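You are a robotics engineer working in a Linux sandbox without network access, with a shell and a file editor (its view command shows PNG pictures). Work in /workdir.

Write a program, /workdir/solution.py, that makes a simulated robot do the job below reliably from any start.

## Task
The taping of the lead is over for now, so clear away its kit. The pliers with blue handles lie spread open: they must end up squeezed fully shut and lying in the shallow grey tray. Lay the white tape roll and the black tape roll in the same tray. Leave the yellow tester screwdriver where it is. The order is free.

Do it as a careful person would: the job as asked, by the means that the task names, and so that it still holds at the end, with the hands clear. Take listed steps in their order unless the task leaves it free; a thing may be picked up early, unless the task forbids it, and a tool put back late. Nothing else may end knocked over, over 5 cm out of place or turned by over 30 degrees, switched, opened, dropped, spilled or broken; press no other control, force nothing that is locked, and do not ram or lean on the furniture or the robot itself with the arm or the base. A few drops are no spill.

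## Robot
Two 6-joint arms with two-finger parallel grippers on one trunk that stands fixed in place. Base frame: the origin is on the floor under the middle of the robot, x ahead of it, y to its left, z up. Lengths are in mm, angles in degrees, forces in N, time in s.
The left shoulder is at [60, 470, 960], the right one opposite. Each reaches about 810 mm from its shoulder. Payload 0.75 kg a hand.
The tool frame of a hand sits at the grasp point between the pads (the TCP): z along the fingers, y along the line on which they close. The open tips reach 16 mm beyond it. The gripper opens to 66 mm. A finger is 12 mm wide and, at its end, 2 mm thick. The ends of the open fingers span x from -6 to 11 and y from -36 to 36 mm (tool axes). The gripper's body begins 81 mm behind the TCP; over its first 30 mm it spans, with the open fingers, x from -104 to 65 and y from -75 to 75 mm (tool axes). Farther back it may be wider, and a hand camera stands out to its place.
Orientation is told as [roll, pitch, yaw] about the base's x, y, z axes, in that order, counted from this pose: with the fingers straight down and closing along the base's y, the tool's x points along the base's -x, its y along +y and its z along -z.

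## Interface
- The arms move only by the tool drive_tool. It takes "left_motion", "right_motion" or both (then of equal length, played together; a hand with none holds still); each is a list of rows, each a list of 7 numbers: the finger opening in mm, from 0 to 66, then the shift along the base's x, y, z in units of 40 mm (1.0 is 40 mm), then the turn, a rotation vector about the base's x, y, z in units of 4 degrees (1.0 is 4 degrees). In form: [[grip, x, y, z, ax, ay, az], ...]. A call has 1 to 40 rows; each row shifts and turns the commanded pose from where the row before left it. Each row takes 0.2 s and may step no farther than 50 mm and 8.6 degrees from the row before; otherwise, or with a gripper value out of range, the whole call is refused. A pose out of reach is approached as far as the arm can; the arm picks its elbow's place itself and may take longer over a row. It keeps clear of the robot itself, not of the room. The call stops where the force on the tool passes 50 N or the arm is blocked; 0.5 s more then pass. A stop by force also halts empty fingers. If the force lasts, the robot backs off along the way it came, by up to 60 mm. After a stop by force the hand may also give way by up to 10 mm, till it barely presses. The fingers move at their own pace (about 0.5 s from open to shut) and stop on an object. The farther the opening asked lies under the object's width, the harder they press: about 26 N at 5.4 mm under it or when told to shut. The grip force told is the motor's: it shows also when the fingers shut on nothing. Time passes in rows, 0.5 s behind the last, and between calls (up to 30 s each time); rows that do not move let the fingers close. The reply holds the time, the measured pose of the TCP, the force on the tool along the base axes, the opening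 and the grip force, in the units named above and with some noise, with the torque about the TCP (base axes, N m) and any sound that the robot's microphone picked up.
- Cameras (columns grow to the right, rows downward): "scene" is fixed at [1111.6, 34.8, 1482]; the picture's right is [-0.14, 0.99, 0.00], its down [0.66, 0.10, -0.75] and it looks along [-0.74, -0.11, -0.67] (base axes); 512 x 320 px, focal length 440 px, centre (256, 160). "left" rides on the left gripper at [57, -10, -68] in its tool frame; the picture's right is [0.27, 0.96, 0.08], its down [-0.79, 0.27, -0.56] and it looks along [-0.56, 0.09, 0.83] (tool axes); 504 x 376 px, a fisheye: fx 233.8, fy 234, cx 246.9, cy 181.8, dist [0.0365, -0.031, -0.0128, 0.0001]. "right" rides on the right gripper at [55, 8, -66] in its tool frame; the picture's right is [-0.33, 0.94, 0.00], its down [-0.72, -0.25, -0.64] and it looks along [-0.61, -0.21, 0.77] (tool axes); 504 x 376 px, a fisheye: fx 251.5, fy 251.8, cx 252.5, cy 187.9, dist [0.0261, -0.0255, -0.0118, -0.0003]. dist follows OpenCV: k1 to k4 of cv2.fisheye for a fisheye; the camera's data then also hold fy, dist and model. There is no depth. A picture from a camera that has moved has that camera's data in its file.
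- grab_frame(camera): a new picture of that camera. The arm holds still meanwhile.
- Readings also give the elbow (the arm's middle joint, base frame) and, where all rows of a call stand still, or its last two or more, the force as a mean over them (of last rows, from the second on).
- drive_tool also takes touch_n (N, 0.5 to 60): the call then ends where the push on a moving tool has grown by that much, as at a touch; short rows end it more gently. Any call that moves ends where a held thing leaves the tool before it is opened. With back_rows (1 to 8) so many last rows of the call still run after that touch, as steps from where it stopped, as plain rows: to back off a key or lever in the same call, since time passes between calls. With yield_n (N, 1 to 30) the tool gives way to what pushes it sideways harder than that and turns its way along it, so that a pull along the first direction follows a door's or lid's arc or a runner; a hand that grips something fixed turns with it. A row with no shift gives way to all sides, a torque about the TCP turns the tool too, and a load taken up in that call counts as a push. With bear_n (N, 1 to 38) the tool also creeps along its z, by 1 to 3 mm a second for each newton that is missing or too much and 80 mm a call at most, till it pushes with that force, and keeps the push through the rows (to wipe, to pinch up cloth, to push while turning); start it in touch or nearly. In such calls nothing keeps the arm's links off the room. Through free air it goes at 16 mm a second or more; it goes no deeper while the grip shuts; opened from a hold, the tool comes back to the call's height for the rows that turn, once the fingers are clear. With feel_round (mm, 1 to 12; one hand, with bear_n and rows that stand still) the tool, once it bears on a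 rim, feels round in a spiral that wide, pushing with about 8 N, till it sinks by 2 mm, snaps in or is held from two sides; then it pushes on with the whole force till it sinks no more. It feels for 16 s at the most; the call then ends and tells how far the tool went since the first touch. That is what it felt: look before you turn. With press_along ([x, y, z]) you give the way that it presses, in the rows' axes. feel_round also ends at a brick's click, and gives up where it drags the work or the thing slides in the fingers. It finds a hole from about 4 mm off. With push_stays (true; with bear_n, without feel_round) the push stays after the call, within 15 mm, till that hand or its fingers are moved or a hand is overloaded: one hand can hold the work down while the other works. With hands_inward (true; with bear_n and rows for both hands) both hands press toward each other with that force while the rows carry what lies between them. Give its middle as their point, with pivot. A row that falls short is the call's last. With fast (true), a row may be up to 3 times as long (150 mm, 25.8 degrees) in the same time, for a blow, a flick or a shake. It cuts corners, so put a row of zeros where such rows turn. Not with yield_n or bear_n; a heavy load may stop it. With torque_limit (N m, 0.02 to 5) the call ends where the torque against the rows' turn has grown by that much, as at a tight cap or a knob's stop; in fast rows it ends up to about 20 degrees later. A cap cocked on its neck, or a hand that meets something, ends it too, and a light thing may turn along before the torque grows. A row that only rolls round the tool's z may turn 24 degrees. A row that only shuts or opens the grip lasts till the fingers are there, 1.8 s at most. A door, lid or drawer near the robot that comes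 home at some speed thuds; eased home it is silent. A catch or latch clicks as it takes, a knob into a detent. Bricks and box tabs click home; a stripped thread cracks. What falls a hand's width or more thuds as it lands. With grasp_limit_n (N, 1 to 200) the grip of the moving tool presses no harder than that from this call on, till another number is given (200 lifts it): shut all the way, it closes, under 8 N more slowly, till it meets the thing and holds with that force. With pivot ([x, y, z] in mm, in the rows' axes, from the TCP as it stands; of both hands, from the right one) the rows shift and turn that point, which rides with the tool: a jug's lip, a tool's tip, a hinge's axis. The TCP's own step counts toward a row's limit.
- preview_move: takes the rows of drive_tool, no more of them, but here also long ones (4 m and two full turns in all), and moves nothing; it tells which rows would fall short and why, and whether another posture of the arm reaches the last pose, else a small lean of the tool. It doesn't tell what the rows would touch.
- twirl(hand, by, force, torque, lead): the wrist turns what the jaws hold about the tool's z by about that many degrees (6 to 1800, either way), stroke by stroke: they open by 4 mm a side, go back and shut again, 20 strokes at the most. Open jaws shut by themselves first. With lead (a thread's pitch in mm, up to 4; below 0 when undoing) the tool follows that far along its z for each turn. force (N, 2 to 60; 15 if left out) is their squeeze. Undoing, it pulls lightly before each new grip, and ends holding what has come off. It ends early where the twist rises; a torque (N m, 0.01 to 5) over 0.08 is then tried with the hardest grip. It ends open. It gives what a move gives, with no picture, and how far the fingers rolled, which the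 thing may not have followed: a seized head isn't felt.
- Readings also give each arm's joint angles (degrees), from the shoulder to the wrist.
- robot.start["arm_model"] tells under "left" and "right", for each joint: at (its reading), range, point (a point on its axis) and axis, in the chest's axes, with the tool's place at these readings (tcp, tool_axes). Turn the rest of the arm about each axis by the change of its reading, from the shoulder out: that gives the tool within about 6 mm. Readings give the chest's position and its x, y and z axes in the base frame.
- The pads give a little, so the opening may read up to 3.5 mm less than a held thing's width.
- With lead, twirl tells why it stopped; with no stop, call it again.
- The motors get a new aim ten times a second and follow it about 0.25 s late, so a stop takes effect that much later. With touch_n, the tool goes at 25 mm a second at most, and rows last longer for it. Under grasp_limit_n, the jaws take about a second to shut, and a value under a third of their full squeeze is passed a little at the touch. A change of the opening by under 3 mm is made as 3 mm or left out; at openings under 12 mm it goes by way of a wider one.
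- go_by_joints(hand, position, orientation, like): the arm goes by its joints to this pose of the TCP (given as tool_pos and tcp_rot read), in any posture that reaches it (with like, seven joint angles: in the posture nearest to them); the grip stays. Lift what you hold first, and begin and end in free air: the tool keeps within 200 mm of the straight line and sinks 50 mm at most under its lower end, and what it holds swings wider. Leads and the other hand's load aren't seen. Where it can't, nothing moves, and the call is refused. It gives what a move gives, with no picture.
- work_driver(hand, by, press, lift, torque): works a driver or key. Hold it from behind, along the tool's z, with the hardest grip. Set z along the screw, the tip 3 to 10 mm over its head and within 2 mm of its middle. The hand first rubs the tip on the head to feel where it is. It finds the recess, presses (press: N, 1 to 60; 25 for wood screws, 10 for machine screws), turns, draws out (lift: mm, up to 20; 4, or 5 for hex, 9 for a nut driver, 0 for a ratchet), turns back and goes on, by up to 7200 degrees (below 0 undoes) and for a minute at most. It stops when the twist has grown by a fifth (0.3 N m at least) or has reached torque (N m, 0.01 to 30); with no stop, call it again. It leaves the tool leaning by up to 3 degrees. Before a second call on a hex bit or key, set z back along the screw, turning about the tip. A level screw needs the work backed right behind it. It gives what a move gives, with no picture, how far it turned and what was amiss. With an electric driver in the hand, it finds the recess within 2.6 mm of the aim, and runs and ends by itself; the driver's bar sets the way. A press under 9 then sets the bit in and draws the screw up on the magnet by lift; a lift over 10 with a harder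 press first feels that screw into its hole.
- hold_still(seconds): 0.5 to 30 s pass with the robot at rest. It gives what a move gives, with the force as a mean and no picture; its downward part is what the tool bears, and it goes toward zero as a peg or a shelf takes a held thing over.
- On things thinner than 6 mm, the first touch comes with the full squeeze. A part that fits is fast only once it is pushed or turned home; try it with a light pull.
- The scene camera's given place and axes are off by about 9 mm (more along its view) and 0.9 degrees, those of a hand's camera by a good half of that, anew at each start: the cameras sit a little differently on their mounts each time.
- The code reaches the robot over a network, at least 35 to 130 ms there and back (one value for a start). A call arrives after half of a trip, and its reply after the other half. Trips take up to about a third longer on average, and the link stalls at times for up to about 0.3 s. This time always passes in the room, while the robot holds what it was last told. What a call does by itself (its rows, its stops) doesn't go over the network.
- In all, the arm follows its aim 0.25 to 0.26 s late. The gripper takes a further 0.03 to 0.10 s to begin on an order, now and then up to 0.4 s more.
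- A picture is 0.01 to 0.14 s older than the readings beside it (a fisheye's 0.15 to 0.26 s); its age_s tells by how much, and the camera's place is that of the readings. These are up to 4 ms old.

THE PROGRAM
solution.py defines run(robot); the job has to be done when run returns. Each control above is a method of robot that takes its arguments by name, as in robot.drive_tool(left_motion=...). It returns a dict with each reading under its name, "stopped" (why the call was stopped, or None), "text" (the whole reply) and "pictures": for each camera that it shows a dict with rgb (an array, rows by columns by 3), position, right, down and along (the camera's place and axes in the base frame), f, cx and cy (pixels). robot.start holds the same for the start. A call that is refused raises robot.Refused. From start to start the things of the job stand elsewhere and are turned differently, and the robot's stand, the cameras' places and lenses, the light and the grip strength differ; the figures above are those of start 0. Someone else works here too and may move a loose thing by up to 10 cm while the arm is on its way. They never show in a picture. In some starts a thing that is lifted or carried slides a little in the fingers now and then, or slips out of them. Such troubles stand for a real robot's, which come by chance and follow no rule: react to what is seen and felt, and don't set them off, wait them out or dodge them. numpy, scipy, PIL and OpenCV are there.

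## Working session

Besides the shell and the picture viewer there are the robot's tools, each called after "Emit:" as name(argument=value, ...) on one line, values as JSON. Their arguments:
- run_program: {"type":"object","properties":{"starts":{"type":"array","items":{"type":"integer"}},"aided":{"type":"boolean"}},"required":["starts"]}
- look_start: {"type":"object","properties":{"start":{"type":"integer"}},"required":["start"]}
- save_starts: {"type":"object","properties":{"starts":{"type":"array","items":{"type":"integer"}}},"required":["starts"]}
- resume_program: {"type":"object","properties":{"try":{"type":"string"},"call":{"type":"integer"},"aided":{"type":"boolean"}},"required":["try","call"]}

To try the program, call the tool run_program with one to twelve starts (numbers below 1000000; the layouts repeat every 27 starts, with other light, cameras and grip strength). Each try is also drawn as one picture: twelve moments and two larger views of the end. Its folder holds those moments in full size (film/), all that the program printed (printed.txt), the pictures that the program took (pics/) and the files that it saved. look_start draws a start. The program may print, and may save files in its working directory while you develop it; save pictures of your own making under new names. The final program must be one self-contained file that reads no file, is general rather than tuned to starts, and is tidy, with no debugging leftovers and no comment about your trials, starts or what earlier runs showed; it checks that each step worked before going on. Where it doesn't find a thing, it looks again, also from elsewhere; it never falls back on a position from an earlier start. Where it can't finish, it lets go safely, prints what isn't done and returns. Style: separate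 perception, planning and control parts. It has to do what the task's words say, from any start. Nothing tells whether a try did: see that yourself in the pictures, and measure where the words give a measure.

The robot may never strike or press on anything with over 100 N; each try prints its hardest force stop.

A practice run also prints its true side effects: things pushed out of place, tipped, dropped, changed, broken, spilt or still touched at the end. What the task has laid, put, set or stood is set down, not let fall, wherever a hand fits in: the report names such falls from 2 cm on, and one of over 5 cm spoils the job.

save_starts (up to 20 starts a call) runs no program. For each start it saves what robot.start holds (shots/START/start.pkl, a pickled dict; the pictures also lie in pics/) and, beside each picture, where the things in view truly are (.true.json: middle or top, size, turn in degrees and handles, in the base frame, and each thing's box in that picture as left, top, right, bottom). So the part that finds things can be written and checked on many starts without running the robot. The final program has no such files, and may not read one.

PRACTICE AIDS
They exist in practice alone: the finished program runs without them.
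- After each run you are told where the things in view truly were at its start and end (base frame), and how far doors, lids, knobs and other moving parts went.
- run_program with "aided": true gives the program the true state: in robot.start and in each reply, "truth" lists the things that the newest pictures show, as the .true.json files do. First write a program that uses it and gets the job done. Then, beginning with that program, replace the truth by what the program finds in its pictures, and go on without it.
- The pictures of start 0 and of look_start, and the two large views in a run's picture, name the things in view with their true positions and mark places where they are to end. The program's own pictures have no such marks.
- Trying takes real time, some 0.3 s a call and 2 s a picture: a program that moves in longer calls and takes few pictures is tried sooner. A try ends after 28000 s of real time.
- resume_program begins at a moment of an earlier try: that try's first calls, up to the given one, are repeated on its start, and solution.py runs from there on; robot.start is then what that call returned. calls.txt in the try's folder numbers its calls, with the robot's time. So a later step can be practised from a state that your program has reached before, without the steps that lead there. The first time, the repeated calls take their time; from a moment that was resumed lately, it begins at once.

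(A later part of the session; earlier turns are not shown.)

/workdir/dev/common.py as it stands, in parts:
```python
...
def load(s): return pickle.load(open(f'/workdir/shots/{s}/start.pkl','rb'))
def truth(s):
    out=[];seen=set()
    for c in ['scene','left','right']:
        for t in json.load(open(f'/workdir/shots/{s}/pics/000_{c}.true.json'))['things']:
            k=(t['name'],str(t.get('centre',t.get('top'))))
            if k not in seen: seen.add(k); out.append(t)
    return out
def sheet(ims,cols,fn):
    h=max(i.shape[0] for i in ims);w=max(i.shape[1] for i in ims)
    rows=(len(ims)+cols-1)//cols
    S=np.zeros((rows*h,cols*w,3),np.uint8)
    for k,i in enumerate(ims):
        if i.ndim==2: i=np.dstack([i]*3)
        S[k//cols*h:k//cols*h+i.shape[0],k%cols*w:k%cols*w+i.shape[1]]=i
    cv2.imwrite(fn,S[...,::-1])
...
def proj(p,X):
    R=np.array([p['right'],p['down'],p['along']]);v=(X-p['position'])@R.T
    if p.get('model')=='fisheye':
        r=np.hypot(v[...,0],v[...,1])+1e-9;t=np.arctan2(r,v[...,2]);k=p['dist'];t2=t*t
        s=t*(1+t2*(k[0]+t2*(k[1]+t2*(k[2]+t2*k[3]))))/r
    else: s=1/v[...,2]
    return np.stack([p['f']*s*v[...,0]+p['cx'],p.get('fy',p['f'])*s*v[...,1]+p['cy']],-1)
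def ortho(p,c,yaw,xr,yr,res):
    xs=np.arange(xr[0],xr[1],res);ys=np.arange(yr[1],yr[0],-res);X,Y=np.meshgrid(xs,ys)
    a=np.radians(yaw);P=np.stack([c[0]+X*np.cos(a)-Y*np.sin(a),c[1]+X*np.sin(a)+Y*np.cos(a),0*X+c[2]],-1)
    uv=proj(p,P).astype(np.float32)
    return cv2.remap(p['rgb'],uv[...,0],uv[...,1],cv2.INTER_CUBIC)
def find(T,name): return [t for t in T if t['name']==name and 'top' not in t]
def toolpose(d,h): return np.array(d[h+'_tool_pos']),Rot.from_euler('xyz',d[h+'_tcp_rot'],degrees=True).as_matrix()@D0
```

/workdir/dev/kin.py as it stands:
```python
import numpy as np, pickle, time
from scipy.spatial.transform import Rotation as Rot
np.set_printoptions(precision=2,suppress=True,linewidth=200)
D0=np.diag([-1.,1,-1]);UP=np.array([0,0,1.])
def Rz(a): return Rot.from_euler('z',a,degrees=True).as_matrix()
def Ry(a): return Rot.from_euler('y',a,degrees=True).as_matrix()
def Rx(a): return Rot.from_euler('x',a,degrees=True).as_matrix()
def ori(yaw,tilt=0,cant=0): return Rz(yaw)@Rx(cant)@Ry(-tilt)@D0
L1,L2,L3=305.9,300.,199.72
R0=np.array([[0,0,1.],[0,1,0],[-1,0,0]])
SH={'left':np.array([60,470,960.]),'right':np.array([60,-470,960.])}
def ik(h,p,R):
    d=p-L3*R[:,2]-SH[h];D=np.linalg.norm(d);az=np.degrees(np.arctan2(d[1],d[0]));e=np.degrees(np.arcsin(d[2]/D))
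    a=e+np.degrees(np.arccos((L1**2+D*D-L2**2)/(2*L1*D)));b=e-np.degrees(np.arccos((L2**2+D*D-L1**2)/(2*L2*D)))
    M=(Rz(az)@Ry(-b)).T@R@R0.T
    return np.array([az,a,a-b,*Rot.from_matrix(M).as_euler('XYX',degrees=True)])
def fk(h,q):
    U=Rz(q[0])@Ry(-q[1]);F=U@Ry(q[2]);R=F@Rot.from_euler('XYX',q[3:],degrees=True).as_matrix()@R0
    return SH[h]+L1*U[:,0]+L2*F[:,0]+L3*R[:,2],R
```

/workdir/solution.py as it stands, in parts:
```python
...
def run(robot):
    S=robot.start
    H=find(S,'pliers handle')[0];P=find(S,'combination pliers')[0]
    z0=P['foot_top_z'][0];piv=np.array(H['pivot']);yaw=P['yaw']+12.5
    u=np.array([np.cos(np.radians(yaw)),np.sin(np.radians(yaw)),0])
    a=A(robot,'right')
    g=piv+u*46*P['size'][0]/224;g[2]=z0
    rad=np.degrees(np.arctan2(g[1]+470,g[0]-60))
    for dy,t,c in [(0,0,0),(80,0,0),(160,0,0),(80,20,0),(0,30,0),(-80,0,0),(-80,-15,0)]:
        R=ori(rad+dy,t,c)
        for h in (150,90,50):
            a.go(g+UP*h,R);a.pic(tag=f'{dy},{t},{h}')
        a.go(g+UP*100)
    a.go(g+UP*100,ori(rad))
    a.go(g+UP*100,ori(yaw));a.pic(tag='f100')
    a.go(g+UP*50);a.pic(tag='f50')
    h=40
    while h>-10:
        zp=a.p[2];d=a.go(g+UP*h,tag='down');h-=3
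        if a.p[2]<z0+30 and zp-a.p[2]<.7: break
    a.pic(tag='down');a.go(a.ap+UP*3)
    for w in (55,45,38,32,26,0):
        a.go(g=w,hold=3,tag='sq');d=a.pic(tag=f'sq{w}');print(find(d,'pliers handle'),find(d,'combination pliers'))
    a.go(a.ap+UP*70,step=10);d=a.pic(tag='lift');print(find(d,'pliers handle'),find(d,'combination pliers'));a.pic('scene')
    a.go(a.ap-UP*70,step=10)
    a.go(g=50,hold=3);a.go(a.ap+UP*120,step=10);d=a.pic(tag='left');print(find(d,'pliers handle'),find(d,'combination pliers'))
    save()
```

View /workdir/out/h.png

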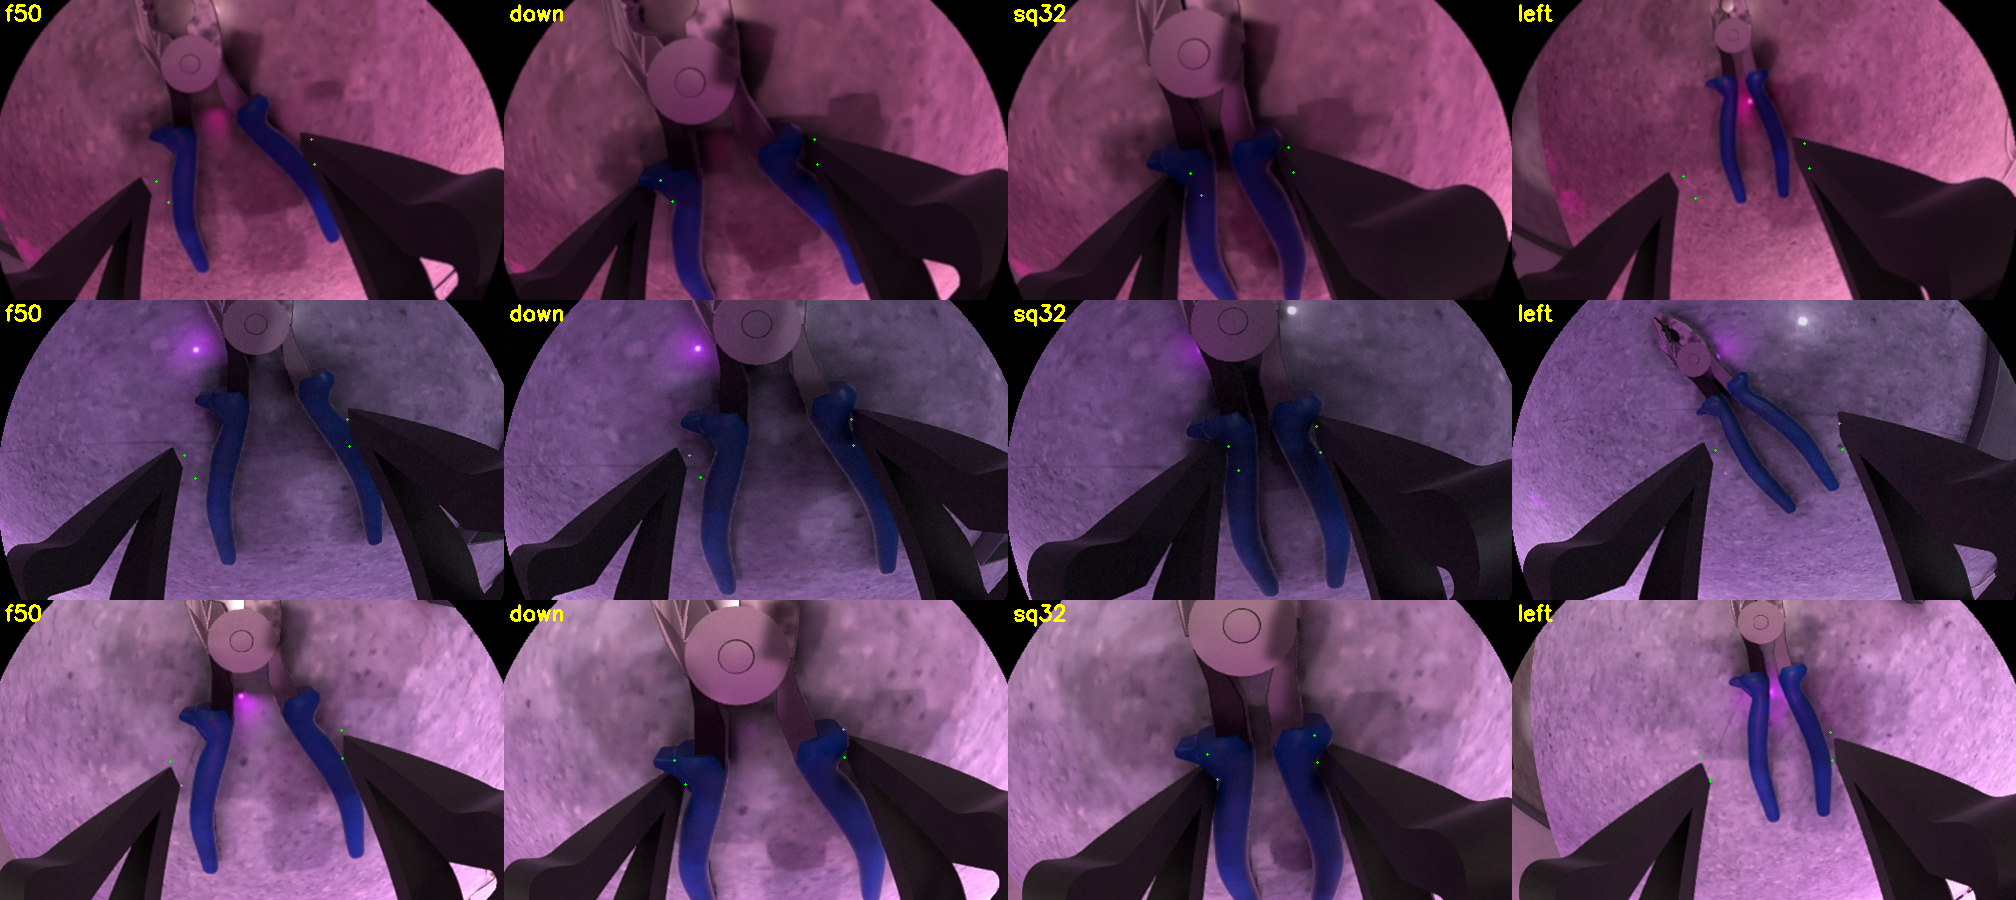

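```bash
cd /workdir/dev; cat > t1.py <<'E'
from common import *
from kin import *
print([load(s)['right_tcp_rot'] for s in range(12)])
def jac(h,q):
    p,R=fk(h,q);J=[]
    for i in range(6):
        e=np.zeros(6);e[i]=.01;p2,R2=fk(h,q+e);J.append(np.r_[(p2-p)/1000,Rot.from_matrix(R2@R.T).as_rotvec()]/np.radians(.01))
    return np.array(J)
from scipy.optimize import least_squares
for s in (1,2,4):
  M=pickle.load(open(f'../runs/004_start{s}/mov.pkl','rb'))
  M=[m for m in M if m[5]['right_grasp_force']<2]
  p0,Rs=toolpose(load(s),'right')
  tau=np.array([jac('right',q)@np.r_[d['right_wrist_force'],d['right_moment']] for h,t,qc,q0,q,d in M])
  P=[fk('right',m[2]) for m in M];Q=np.array([m[4] for m in M]);dq=Q-np.array([m[3] for m in M])
  def lag(x): return np.array([ik('right',p+x[:3],R@Rs.T@Rot.from_rotvec(x[3:6],degrees=True).as_matrix()@D0) for p,R in P])-Q
  r=least_squares(lambda x:(lag(x)+tau*x[6:12]).ravel(),np.zeros(12),loss='soft_l1',f_scale=.2)
  print(s,load(s)['right_tcp_rot'],r.x,r.fun.reshape(-1,6).std(0))
  l=lag(r.x)
  for j in range(6):
    print('  ',j,['%d: %.2f+-%.2f'%(len(v),v.mean(),v.std()) for v in (l[dq[:,j]>.5,j],l[dq[:,j]<-.5,j])])
E
python3 t1.py
```

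```text
[[-0.7, 0.4, 0.0], [-0.3, 0.5, 0.1], [-0.5, 0.4, 0.0], [-0.1, 0.4, 0.0], [-0.6, 0.4, 0.0], [-0.6, 0.6, 0.0], [-0.2, 0.6, 0.2], [-0.3, 0.6, 0.1], [-0.8, 0.4, 0.0], [-0.7, 0.5, 0.1], [-0.3, 0.4, 0.0], [-0.3, 0.6, 0.1]]
1 [-0.3, 0.5, 0.1] [ 0.99  1.48  3.88 -0.13 -0.17  0.23  0.19  0.16  0.12 -0.4   0.06  0.54] [0.16 0.81 0.25 0.5  0.39 0.52]
   0 ['3: 0.19+-0.30', '3: -0.00+-0.12']
   1 ['14: 1.95+-0.33', '18: -0.01+-0.21']
   2 ['10: 0.22+-0.24', '5: -0.62+-0.24']
   3 ['9: 0.52+-0.62', '8: -0.25+-0.69']
   4 ['13: -0.10+-0.42', '20: -0.35+-0.40']
   5 ['7: 0.32+-0.66', '13: -0.31+-0.67']
2 [-0.5, 0.4, 0.0] [ 0.83  0.57  4.21  0.28 -0.13 -0.13  0.11  0.27 -0.07 -0.51 -0.14  0.28] [0.07 0.51 0.47 0.16 0.33 0.18]
   0 ['4: 0.04+-0.12', '3: -0.10+-0.06']
   1 ['13: 1.69+-0.27', '18: -0.56+-0.16']
   2 ['19: -0.23+-0.14', '13: -0.82+-0.35']
   3 ['9: 0.33+-0.23', '8: 0.06+-0.14']
   4 ['13: -0.16+-0.30', '24: -0.50+-0.22']
   5 ['7: 0.23+-0.08', '11: -0.15+-0.18']
4 [-0.6, 0.4, 0.0] [ 0.23 -0.09  5.22  0.24 -0.29 -0.15  0.04  0.07  0.03  0.07 -0.1   2.3 ] [0.09 0.97 0.27 0.17 0.22 0.19]
   0 ['5: 0.02+-0.14', '3: -0.13+-0.09']
   1 ['8: 2.39+-0.22', '15: -0.02+-0.13']
   2 ['19: -0.02+-0.15', '14: -0.68+-0.26']
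   3 ['6: 0.07+-0.20', '7: -0.11+-0.22']
   4 ['13: -0.08+-0.16', '22: -0.39+-0.22']
   5 ['6: 0.27+-0.18', '10: -0.09+-0.20']
```

```bash
cd /workdir/dev; cat >> common.py <<'E'
def rays(p,uv):
    uv=np.asarray(uv,float);x=(uv[...,0]-p['cx'])/p['f'];y=(uv[...,1]-p['cy'])/p.get('fy',p['f'])
    if p.get('model')=='fisheye':
        td=np.hypot(x,y)+1e-9;t=td.copy();k=p['dist']
        for _ in range(12): t2=t*t;t=np.minimum(td/(1+t2*(k[0]+t2*(k[1]+t2*(k[2]+t2*k[3])))),1.3)
        v=np.stack([x/td*np.sin(t),y/td*np.sin(t),np.cos(t)],-1)
    else: v=np.stack([x,y,x*0+1],-1);v/=np.linalg.norm(v,axis=-1,keepdims=True)
    return v@np.array([p['right'],p['down'],p['along']])
E
cat > t2.py <<'E'
from common import *
import sys
from scipy.optimize import least_squares
from scipy.sparse import lil_matrix
s=int(sys.argv[1])
L=[l for l in pickle.load(open(f'../runs/004_start{s}/log.pkl','rb')) if l[1]=='right'][:23]
P=find(truth(s),'combination pliers')[0];z0=P['foot_top_z'][0];c=np.array(P['centre'][:2]+[z0])
sift=cv2.SIFT_create(3000,contrastThreshold=.01);F=[];res=.8
for tag,_,d,m in L:
    p=d['pictures']['right'];im=ortho(p,c,0,(-220,220),(-220,220),res).astype(np.float32).sum(2)+10
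    g=np.log(im);g=cv2.GaussianBlur(g,(0,0),1)-cv2.GaussianBlur(g,(0,0),6);g=np.clip(128+g*800,0,255).astype(np.uint8)
    k=sift.detect(g)
    k=list({q.pt:q for q in k}.values())
    for q in k:q.angle=0
    k,de=sift.compute(g,k);xy=np.array([q.pt for q in k]);X=np.c_[c[0]-220+xy[:,0]*res,c[1]+220-xy[:,1]*res,xy[:,0]*0+z0]
    F.append((X,de,p['position'],toolpose(m,'right')))
pairs=[]
for i in range(len(F)):
  for j in range(i):
    mm=[a for a,b in cv2.BFMatcher().knnMatch(F[i][1],F[j][1],k=2) if a.distance<.8*b.distance]
    A=F[i][0][[a.queryIdx for a in mm]];B=F[j][0][[a.trainIdx for a in mm]];ok=np.linalg.norm(A-B,axis=1)<60;A=A[ok];B=B[ok]
    if len(A)<20: continue
    H,inl=cv2.findHomography(A[:,:2],B[:,:2],cv2.RANSAC,1.);inl=np.flatnonzero(inl)
    if len(inl)<20: continue
    inl=np.random.permutation(inl)[:40];pairs.append((i,j,A[inl],B[inl]))
I=np.concatenate([[i]*len(A) for i,j,A,B in pairs]);J=np.concatenate([[j]*len(A) for i,j,A,B in pairs]);A=np.concatenate([p[2] for p in pairs]);B=np.concatenate([p[3] for p in pairs])
C=np.array([f[2] for f in F]);T=np.array([f[3][0] for f in F]);RT=np.array([f[3][1] for f in F]);n=len(F)
def f(x):
    mo=x[-3:];x=x[:-3].reshape(n,6);R=Rot.from_rotvec(x[:,:3],degrees=True).as_matrix();Cn=T+x[:,3:]+np.einsum('nij,nj->ni',R,C-T+RT@mo)
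    def bp(I,A):
        d=np.einsum('nij,nj->ni',R[I],A-C[I]);return (Cn[I]+d*((z0-Cn[I,2])/d[:,2])[:,None])
    a,b=bp(I,A),bp(J,B);w=400/(np.linalg.norm(a-Cn[I],axis=1)+np.linalg.norm(b-Cn[J],axis=1))
    return np.r_[((a-b)[:,:2]*w[:,None]).ravel(),x[:,3:].ravel()*.1,mo*.05]
r=least_squares(f,np.zeros(n*6+3),loss='soft_l1',f_scale=.7,max_nfev=40);x=r.x[:-3].reshape(n,6)
print(len(pairs),'rms',r.fun.std(),'mount',r.x[-3:])
for l,xx,R in zip(L,x,RT): print(l[0].ljust(12),xx,'tool',R.T@xx[:3],(I==L.index(l)).sum()+(J==L.index(l)).sum() if 0 else '')
E
python3 t2.py 1; python3 t2.py 4
```

```text
253 rms 0.2916550376223991 mount [-1.98  4.88  0.97]
0,0,150      [-0.18  0.33 -3.95  0.22 -0.54  0.56] tool [0.07 0.35 3.95] 
0,0,90       [-0.1   0.37 -3.8   0.19 -0.46  0.53] tool [0.03 0.36 3.8 ] 
0,0,50       [-0.05  0.38 -3.74  0.36 -0.45  0.24] tool [-0.02  0.36  3.75] 
80,0,150     [-0.56  0.57 -3.84  0.47 -0.43  0.19] tool [-0.61  0.29  3.86] 
80,0,90      [-0.48  0.6  -3.79  0.27 -0.42  0.23] tool [-0.6   0.37  3.81] 
80,0,50      [-0.47  0.6  -3.74  0.53  0.09  0.22] tool [-0.6   0.35  3.76] 
160,0,150    [-0.93  0.17 -3.92  0.02 -0.52  0.09] tool [-0.7  -0.2   3.97] 
160,0,90     [-0.84  0.19 -3.86  0.28 -0.4   0.41] tool [-0.77 -0.16  3.88] 
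160,0,50     [-0.89  0.26 -3.8   0.11  0.18  0.31] tool [-0.81 -0.24  3.82] 
80,20,150    [-0.39  1.31 -3.41  0.05 -0.21 -0.8 ] tool [-0.05  0.07  3.67] 
80,20,90     [-0.33  1.22 -3.36 -0.56  0.27 -0.33] tool [0.01 0.14 3.59] 
80,20,50     [-0.28  1.19 -3.32 -0.55  0.78 -0.27] tool [0.04 0.08 3.53] 
0,30,150     [ 0.85  0.56 -3.43 -0.38  0.85 -0.21] tool [0.8  0.28 3.48] 
0,30,90      [ 0.85  0.52 -3.3  -0.07  1.21 -0.56] tool [0.86 0.25 3.33] 
0,30,50      [ 0.87  0.56 -3.18 -0.03  1.98 -0.77] tool [0.72 0.28 3.25] 
-80,0,150    [-0.45 -0.16 -3.87  0.31 -0.43  0.19] tool [ 0.12 -0.44  3.87] 
-80,0,90     [-0.36 -0.14 -3.82  0.07 -0.17  0.06] tool [ 0.09 -0.39  3.82] 
-80,0,50     [-0.3  -0.13 -3.74  0.18 -0.04  0.16] tool [ 0.06 -0.33  3.74] 
-80,-15,150  [-0.57  0.33 -3.82 -0.48 -0.52 -0.5 ] tool [-0.43 -0.21  3.84] 
-80,-15,90   [-0.36  0.3  -3.77 -0.36 -0.37  0.15] tool [-0.49 -0.2   3.76] 
-80,-15,50   [-0.33  0.31 -3.7  -0.74  0.12 -0.13] tool [-0.49 -0.15  3.7 ] 
f100         [-0.34 -0.11 -3.75  0.18 -0.19  0.29] tool [ 0.11 -0.24  3.76] 
f50          [-0.27 -0.1  -3.76 -0.07 -0.24  0.04] tool [ 0.11 -0.28  3.76] 
253 rms 0.2726207744236411 mount [4.16 0.06 2.22]
0,0,150      [-1.59  0.35 -2.42 -0.04 -1.13  0.79] tool [1.33 0.9  2.44] 
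0,0,90       [-1.62  0.41 -2.11  0.63 -0.6   0.56] tool [1.34 0.96 2.12] 
0,0,50       [-1.56  0.45 -1.91  0.36 -0.41  0.34] tool [1.28 0.98 1.92] 
80,0,150     [-2.05  0.12 -2.5   0.8  -0.77 -0.4 ] tool [-0.54  1.81  2.63] 
80,0,90      [-2.    0.24 -2.14  0.78 -0.33  0.24] tool [-0.64  1.84  2.21] 
80,0,50      [-1.94  0.12 -1.95  1.19  0.13  1.53] tool [-0.5   1.81  2.01] 
160,0,150    [-1.87 -0.24 -2.57  0.33 -0.59  1.09] tool [-1.71  0.08  2.7 ] 
160,0,90     [-1.89 -0.18 -2.19  0.52  0.18  0.68] tool [-1.83  0.06  2.25] 
160,0,50     [-1.9  -0.19 -1.99  0.68  0.49  0.61] tool [-1.87  0.07  2.03] 
80,20,150    [-1.95  0.23 -1.88 -0.54 -0.34 -1.28] tool [0.07 1.72 2.1 ] 
80,20,90     [-1.88  0.27 -1.7  -0.83  0.08 -1.61] tool [-0.02  1.73  1.88] 
80,20,50     [-1.81  0.32 -1.53 -1.03  0.41 -1.81] tool [-0.12  1.66  1.71] 
0,30,150     [-1.66  0.27 -1.78 -0.15  1.13 -0.42] tool [2.09 0.86 0.92] 
0,30,90      [-1.66  0.28 -1.54 -0.23  2.18 -0.73] tool [2.   0.88 0.62] 
0,30,50      [-1.54  0.37 -1.32 -0.64  3.03 -0.96] tool [1.78 0.91 0.51] 
-80,0,150    [-1.49 -0.13 -2.4   0.   -0.86  0.68] tool [ 0.72 -1.32  2.39] 
-80,0,90     [-1.45 -0.04 -2.1   0.15 -0.31  0.87] tool [ 0.77 -1.25  2.09] 
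-80,0,50     [-1.4  -0.01 -1.92  0.07 -0.19  0.48] tool [ 0.77 -1.19  1.9 ] 
-80,-15,150  [-1.46 -0.02 -2.31 -0.71 -0.78 -0.89] tool [ 0.16 -1.2   2.45] 
-80,-15,90   [-1.32  0.04 -2.   -1.04 -0.49 -0.82] tool [ 0.24 -1.11  2.11] 
-80,-15,50   [-1.27  0.07 -1.82 -1.14 -0.22 -1.05] tool [ 0.28 -1.05  1.93] 
f100         [-1.33 -0.1  -2.03  0.48 -0.26  0.64] tool [ 0.82 -0.98  2.07] 
f50          [-1.39  0.08 -1.94  0.35 -0.02  1.14] tool [ 1.02 -0.98  1.92] 
```

Emit:
save_starts(starts=[40,41,42,43,44,45,46,47,48,49,50,51,52,53,54,55,56,57,58,59])

```text
shots/40: start.pkl, pics/000_scene.true.json, pics/000_right.true.json, pics/000_left.true.json
shots/41: start.pkl, pics/000_scene.true.json, pics/000_right.true.json, pics/000_left.true.json
shots/42: start.pkl, pics/000_scene.true.json, pics/000_right.true.json, pics/000_left.true.json
shots/43: start.pkl, pics/000_scene.true.json, pics/000_right.true.json, pics/000_left.true.json
shots/44: start.pkl, pics/000_scene.true.json, pics/000_right.true.json, pics/000_left.true.json
shots/45: start.pkl, pics/000_scene.true.json, pics/000_right.true.json, pics/000_left.true.json
shots/46: start.pkl, pics/000_scene.true.json, pics/000_right.true.json, pics/000_left.true.json
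shots/47: start.pkl, pics/000_scene.true.json, pics/000_right.true.json, pics/000_left.true.json
shots/48: start.pkl, pics/000_scene.true.json, pics/000_right.true.json, pics/000_left.true.json
shots/49: start.pkl, pics/000_scene.true.json, pics/000_right.true.json, pics/000_left.true.json
shots/50: start.pkl, pics/000_scene.true.json, pics/000_right.true.json, pics/000_left.true.json
shots/51: start.pkl, pics/000_scene.true.json, pics/000_right.true.json, pics/000_left.true.json
shots/52: start.pkl, pics/000_scene.true.json, pics/000_right.true.json, pics/000_left.true.json
shots/53: start.pkl, pics/000_scene.true.json, pics/000_right.true.json, pics/000_left.true.json
shots/54: start.pkl, pics/000_scene.true.json, pics/000_right.true.json, pics/000_left.true.json
shots/55: start.pkl, pics/000_scene.true.json, pics/000_right.true.json, pics/000_left.true.json
shots/56: start.pkl, pics/000_scene.true.json, pics/000_right.true.json, pics/000_left.true.json
shots/57: start.pkl, pics/000_scene.true.json, pics/000_right.true.json, pics/000_left.true.json
shots/58: start.pkl, pics/000_scene.true.json, pics/000_right.true.json, pics/000_left.true.json
shots/59: start.pkl, pics/000_scene.true.json, pics/000_right.true.json, pics/000_left.true.json
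```

Emit:
save_starts(starts=[60,61,62,63,64,65,66,67,68,69,70,71,72,73,74,75,76,77,78,79])

```text
shots/60: start.pkl, pics/000_scene.true.json, pics/000_right.true.json, pics/000_left.true.json
shots/61: start.pkl, pics/000_scene.true.json, pics/000_right.true.json, pics/000_left.true.json
shots/62: start.pkl, pics/000_scene.true.json, pics/000_right.true.json, pics/000_left.true.json
shots/63: start.pkl, pics/000_scene.true.json, pics/000_right.true.json, pics/000_left.true.json
shots/64: start.pkl, pics/000_scene.true.json, pics/000_right.true.json, pics/000_left.true.json
shots/65: start.pkl, pics/000_scene.true.json, pics/000_right.true.json, pics/000_left.true.json
shots/66: start.pkl, pics/000_scene.true.json, pics/000_right.true.json, pics/000_left.true.json
shots/67: start.pkl, pics/000_scene.true.json, pics/000_right.true.json, pics/000_left.true.json
shots/68: start.pkl, pics/000_scene.true.json, pics/000_right.true.json, pics/000_left.true.json
shots/69: start.pkl, pics/000_scene.true.json, pics/000_right.true.json, pics/000_left.true.json
shots/70: start.pkl, pics/000_scene.true.json, pics/000_right.true.json, pics/000_left.true.json
shots/71: start.pkl, pics/000_scene.true.json, pics/000_right.true.json, pics/000_left.true.json
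shots/72: start.pkl, pics/000_scene.true.json, pics/000_right.true.json, pics/000_left.true.json
shots/73: start.pkl, pics/000_scene.true.json, pics/000_right.true.json, pics/000_left.true.json
shots/74: start.pkl, pics/000_scene.true.json, pics/000_right.true.json, pics/000_left.true.json
shots/75: start.pkl, pics/000_scene.true.json, pics/000_right.true.json, pics/000_left.true.json
shots/76: start.pkl, pics/000_scene.true.json, pics/000_right.true.json, pics/000_left.true.json
shots/77: start.pkl, pics/000_scene.true.json, pics/000_right.true.json, pics/000_left.true.json
shots/78: start.pkl, pics/000_scene.true.json, pics/000_right.true.json, pics/000_left.true.json
shots/79: start.pkl, pics/000_scene.true.json, pics/000_right.true.json, pics/000_left.true.json
```

Emit:
save_starts(starts=[80,81,82,83,84,85,86,87,88,89,90,91,92,93,94,95,96,97,98,99])

```text
shots/80: start.pkl, pics/000_scene.true.json, pics/000_right.true.json, pics/000_left.true.json
shots/81: start.pkl, pics/000_scene.true.json, pics/000_right.true.json, pics/000_left.true.json
shots/82: start.pkl, pics/000_scene.true.json, pics/000_right.true.json, pics/000_left.true.json
shots/83: start.pkl, pics/000_scene.true.json, pics/000_right.true.json, pics/000_left.true.json
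shots/84: start.pkl, pics/000_scene.true.json, pics/000_right.true.json, pics/000_left.true.json
shots/85: start.pkl, pics/000_scene.true.json, pics/000_right.true.json, pics/000_left.true.json
shots/86: start.pkl, pics/000_scene.true.json, pics/000_right.true.json, pics/000_left.true.json
shots/87: start.pkl, pics/000_scene.true.json, pics/000_right.true.json, pics/000_left.true.json
shots/88: start.pkl, pics/000_scene.true.json, pics/000_right.true.json, pics/000_left.true.json
shots/89: start.pkl, pics/000_scene.true.json, pics/000_right.true.json, pics/000_left.true.json
shots/90: start.pkl, pics/000_scene.true.json, pics/000_right.true.json, pics/000_left.true.json
shots/91: start.pkl, pics/000_scene.true.json, pics/000_right.true.json, pics/000_left.true.json
shots/92: start.pkl, pics/000_scene.true.json, pics/000_right.true.json, pics/000_left.true.json
shots/93: start.pkl, pics/000_scene.true.json, pics/000_right.true.json, pics/000_left.true.json
shots/94: start.pkl, pics/000_scene.true.json, pics/000_right.true.json, pics/000_left.true.json
shots/95: start.pkl, pics/000_scene.true.json, pics/000_right.true.json, pics/000_left.true.json
shots/96: start.pkl, pics/000_scene.true.json, pics/000_right.true.json, pics/000_left.true.json
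shots/97: start.pkl, pics/000_scene.true.json, pics/000_right.true.json, pics/000_left.true.json
shots/98: start.pkl, pics/000_scene.true.json, pics/000_right.true.json, pics/000_left.true.json
shots/99: start.pkl, pics/000_scene.true.json, pics/000_right.true.json, pics/000_left.true.json
```

```bash
cd /workdir/dev; python3 -c "
from common import *
ims=[];hs=[]
for s in range(100):
  d=load(s)
  for c in ('scene','left'):
    for t in json.load(open(f'../shots/{s}/pics/000_{c}.true.json'))['things']:
      if t['name']=='insulating tape roll':
        b=t['box'];cx,cy=(b[0]+b[2])/2,(b[1]+b[3])/2;w=max(b[2]-b[0],b[3]-b[1])
        im=cv2.resize(cv2.getRectSubPix(d['pictures'][c]['rgb'],(int(w*1.5),)*2,(cx,cy)),(120,120),interpolation=cv2.INTER_CUBIC)
        (ims if c=='scene' else hs).append((w,im))
hs.sort(key=lambda a:-a[0])
sheet([i for w,i in ims[:72]]+[i for w,i in hs[:36]],12,'../out/h.png')
print(sorted(w for w,i in ims)[:10])
"
```

```text
Traceback (most recent call last):
  File "<string>", line 9, in <module>
    b=t['box'];cx,cy=(b[0]+b[2])/2,(b[1]+b[3])/2;w=max(b[2]-b[0],b[3]-b[1])
      ~^^^^^^^
KeyError: 'box'
```

View /workdir/out/h.png

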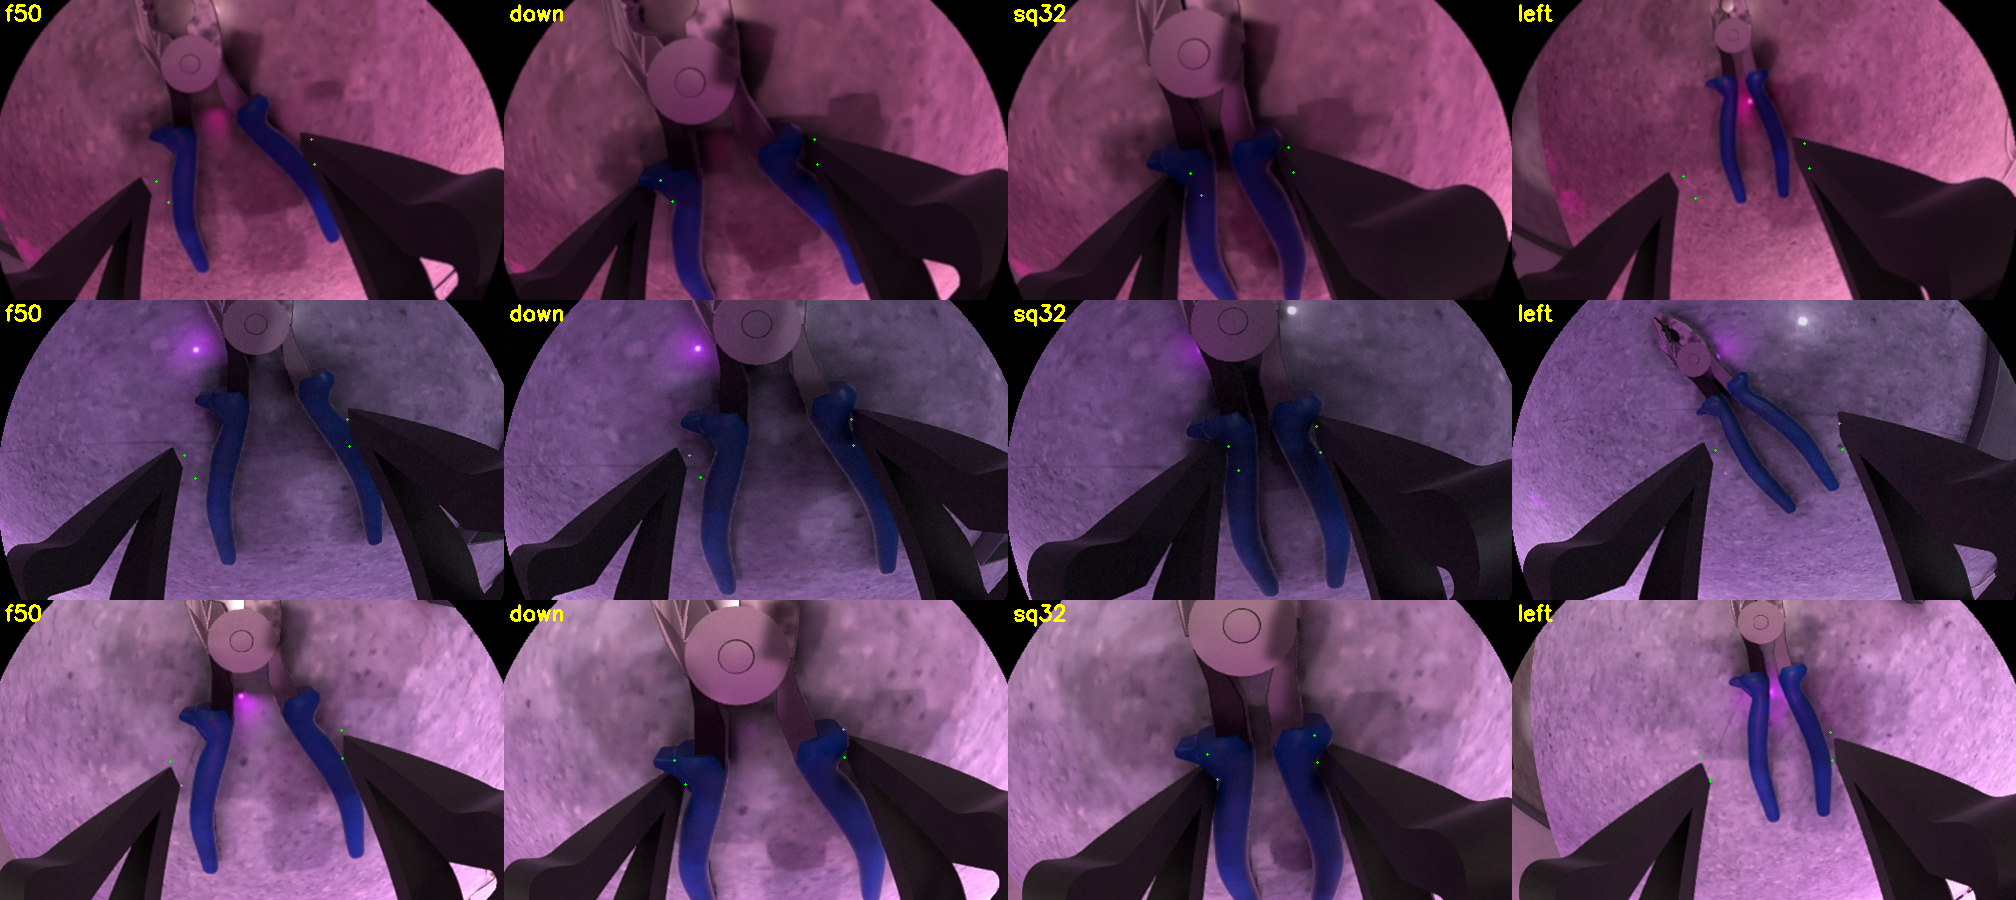

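```bash
cd /workdir/dev; rm ../out/h.png; python3 -c "
from common import *
ims=[];hs=[]
for s in range(100):
  d=load(s)
  for c in ('scene','left'):
    for t in json.load(open(f'../shots/{s}/pics/000_{c}.true.json'))['things']:
      if t['name']=='insulating tape roll' and 'box' in t:
        b=t['box'];cx,cy=(b[0]+b[2])/2,(b[1]+b[3])/2;w=max(b[2]-b[0],b[3]-b[1])
        im=cv2.resize(cv2.getRectSubPix(d['pictures'][c]['rgb'],(int(w*1.5),)*2,(cx,cy)),(100,100),interpolation=cv2.INTER_CUBIC)
        (ims if c=='scene' else hs).append((w,im))
hs.sort(key=lambda a:-a[0])
sheet([i for w,i in ims[:60]]+[i for w,i in hs[:24]],12,'../out/h.png')
print(sorted(w for w,i in ims)[:10])
print([(s,t['tilt']) for s in range(100) for t in find(truth(s),'insulating tape roll') if t.get('tilt')])
# fingers: mean silhouette in the plane of the finger's camera-side face
ims=[]
for h in ('left','right'):
  acc=[]
  for s in range(100):
    d=load(s);p,R=toolpose(d,h);Y,Z=np.meshgrid(np.arange(-70,70,.2),np.arange(30,-40,-.2))
    uv=proj(d['pictures'][h],p+np.stack([Y*0+6,Y,Z],-1)@R.T).astype(np.float32)
    acc.append(cv2.remap(d['pictures'][h]['rgb'],uv[...,0],uv[...,1],1))
  ims+=[np.clip(acc[4]*1.5,0,255).astype(np.uint8),np.clip(np.mean(acc,0)*1.5,0,255).astype(np.uint8)]
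for im in ims:
  for y in (-33,33): cv2.line(im,((y+70)*5,0),((y+70)*5,350),(0,255,0))
  for z in (16,0): cv2.line(im,(0,(30-z)*5),(700,(30-z)*5),(0,255,0))
sheet(ims,2,'../out/f.png')
"
```

```text
[13, 13, 14, 14, 14, 14, 14, 14, 15, 15]
[]
```

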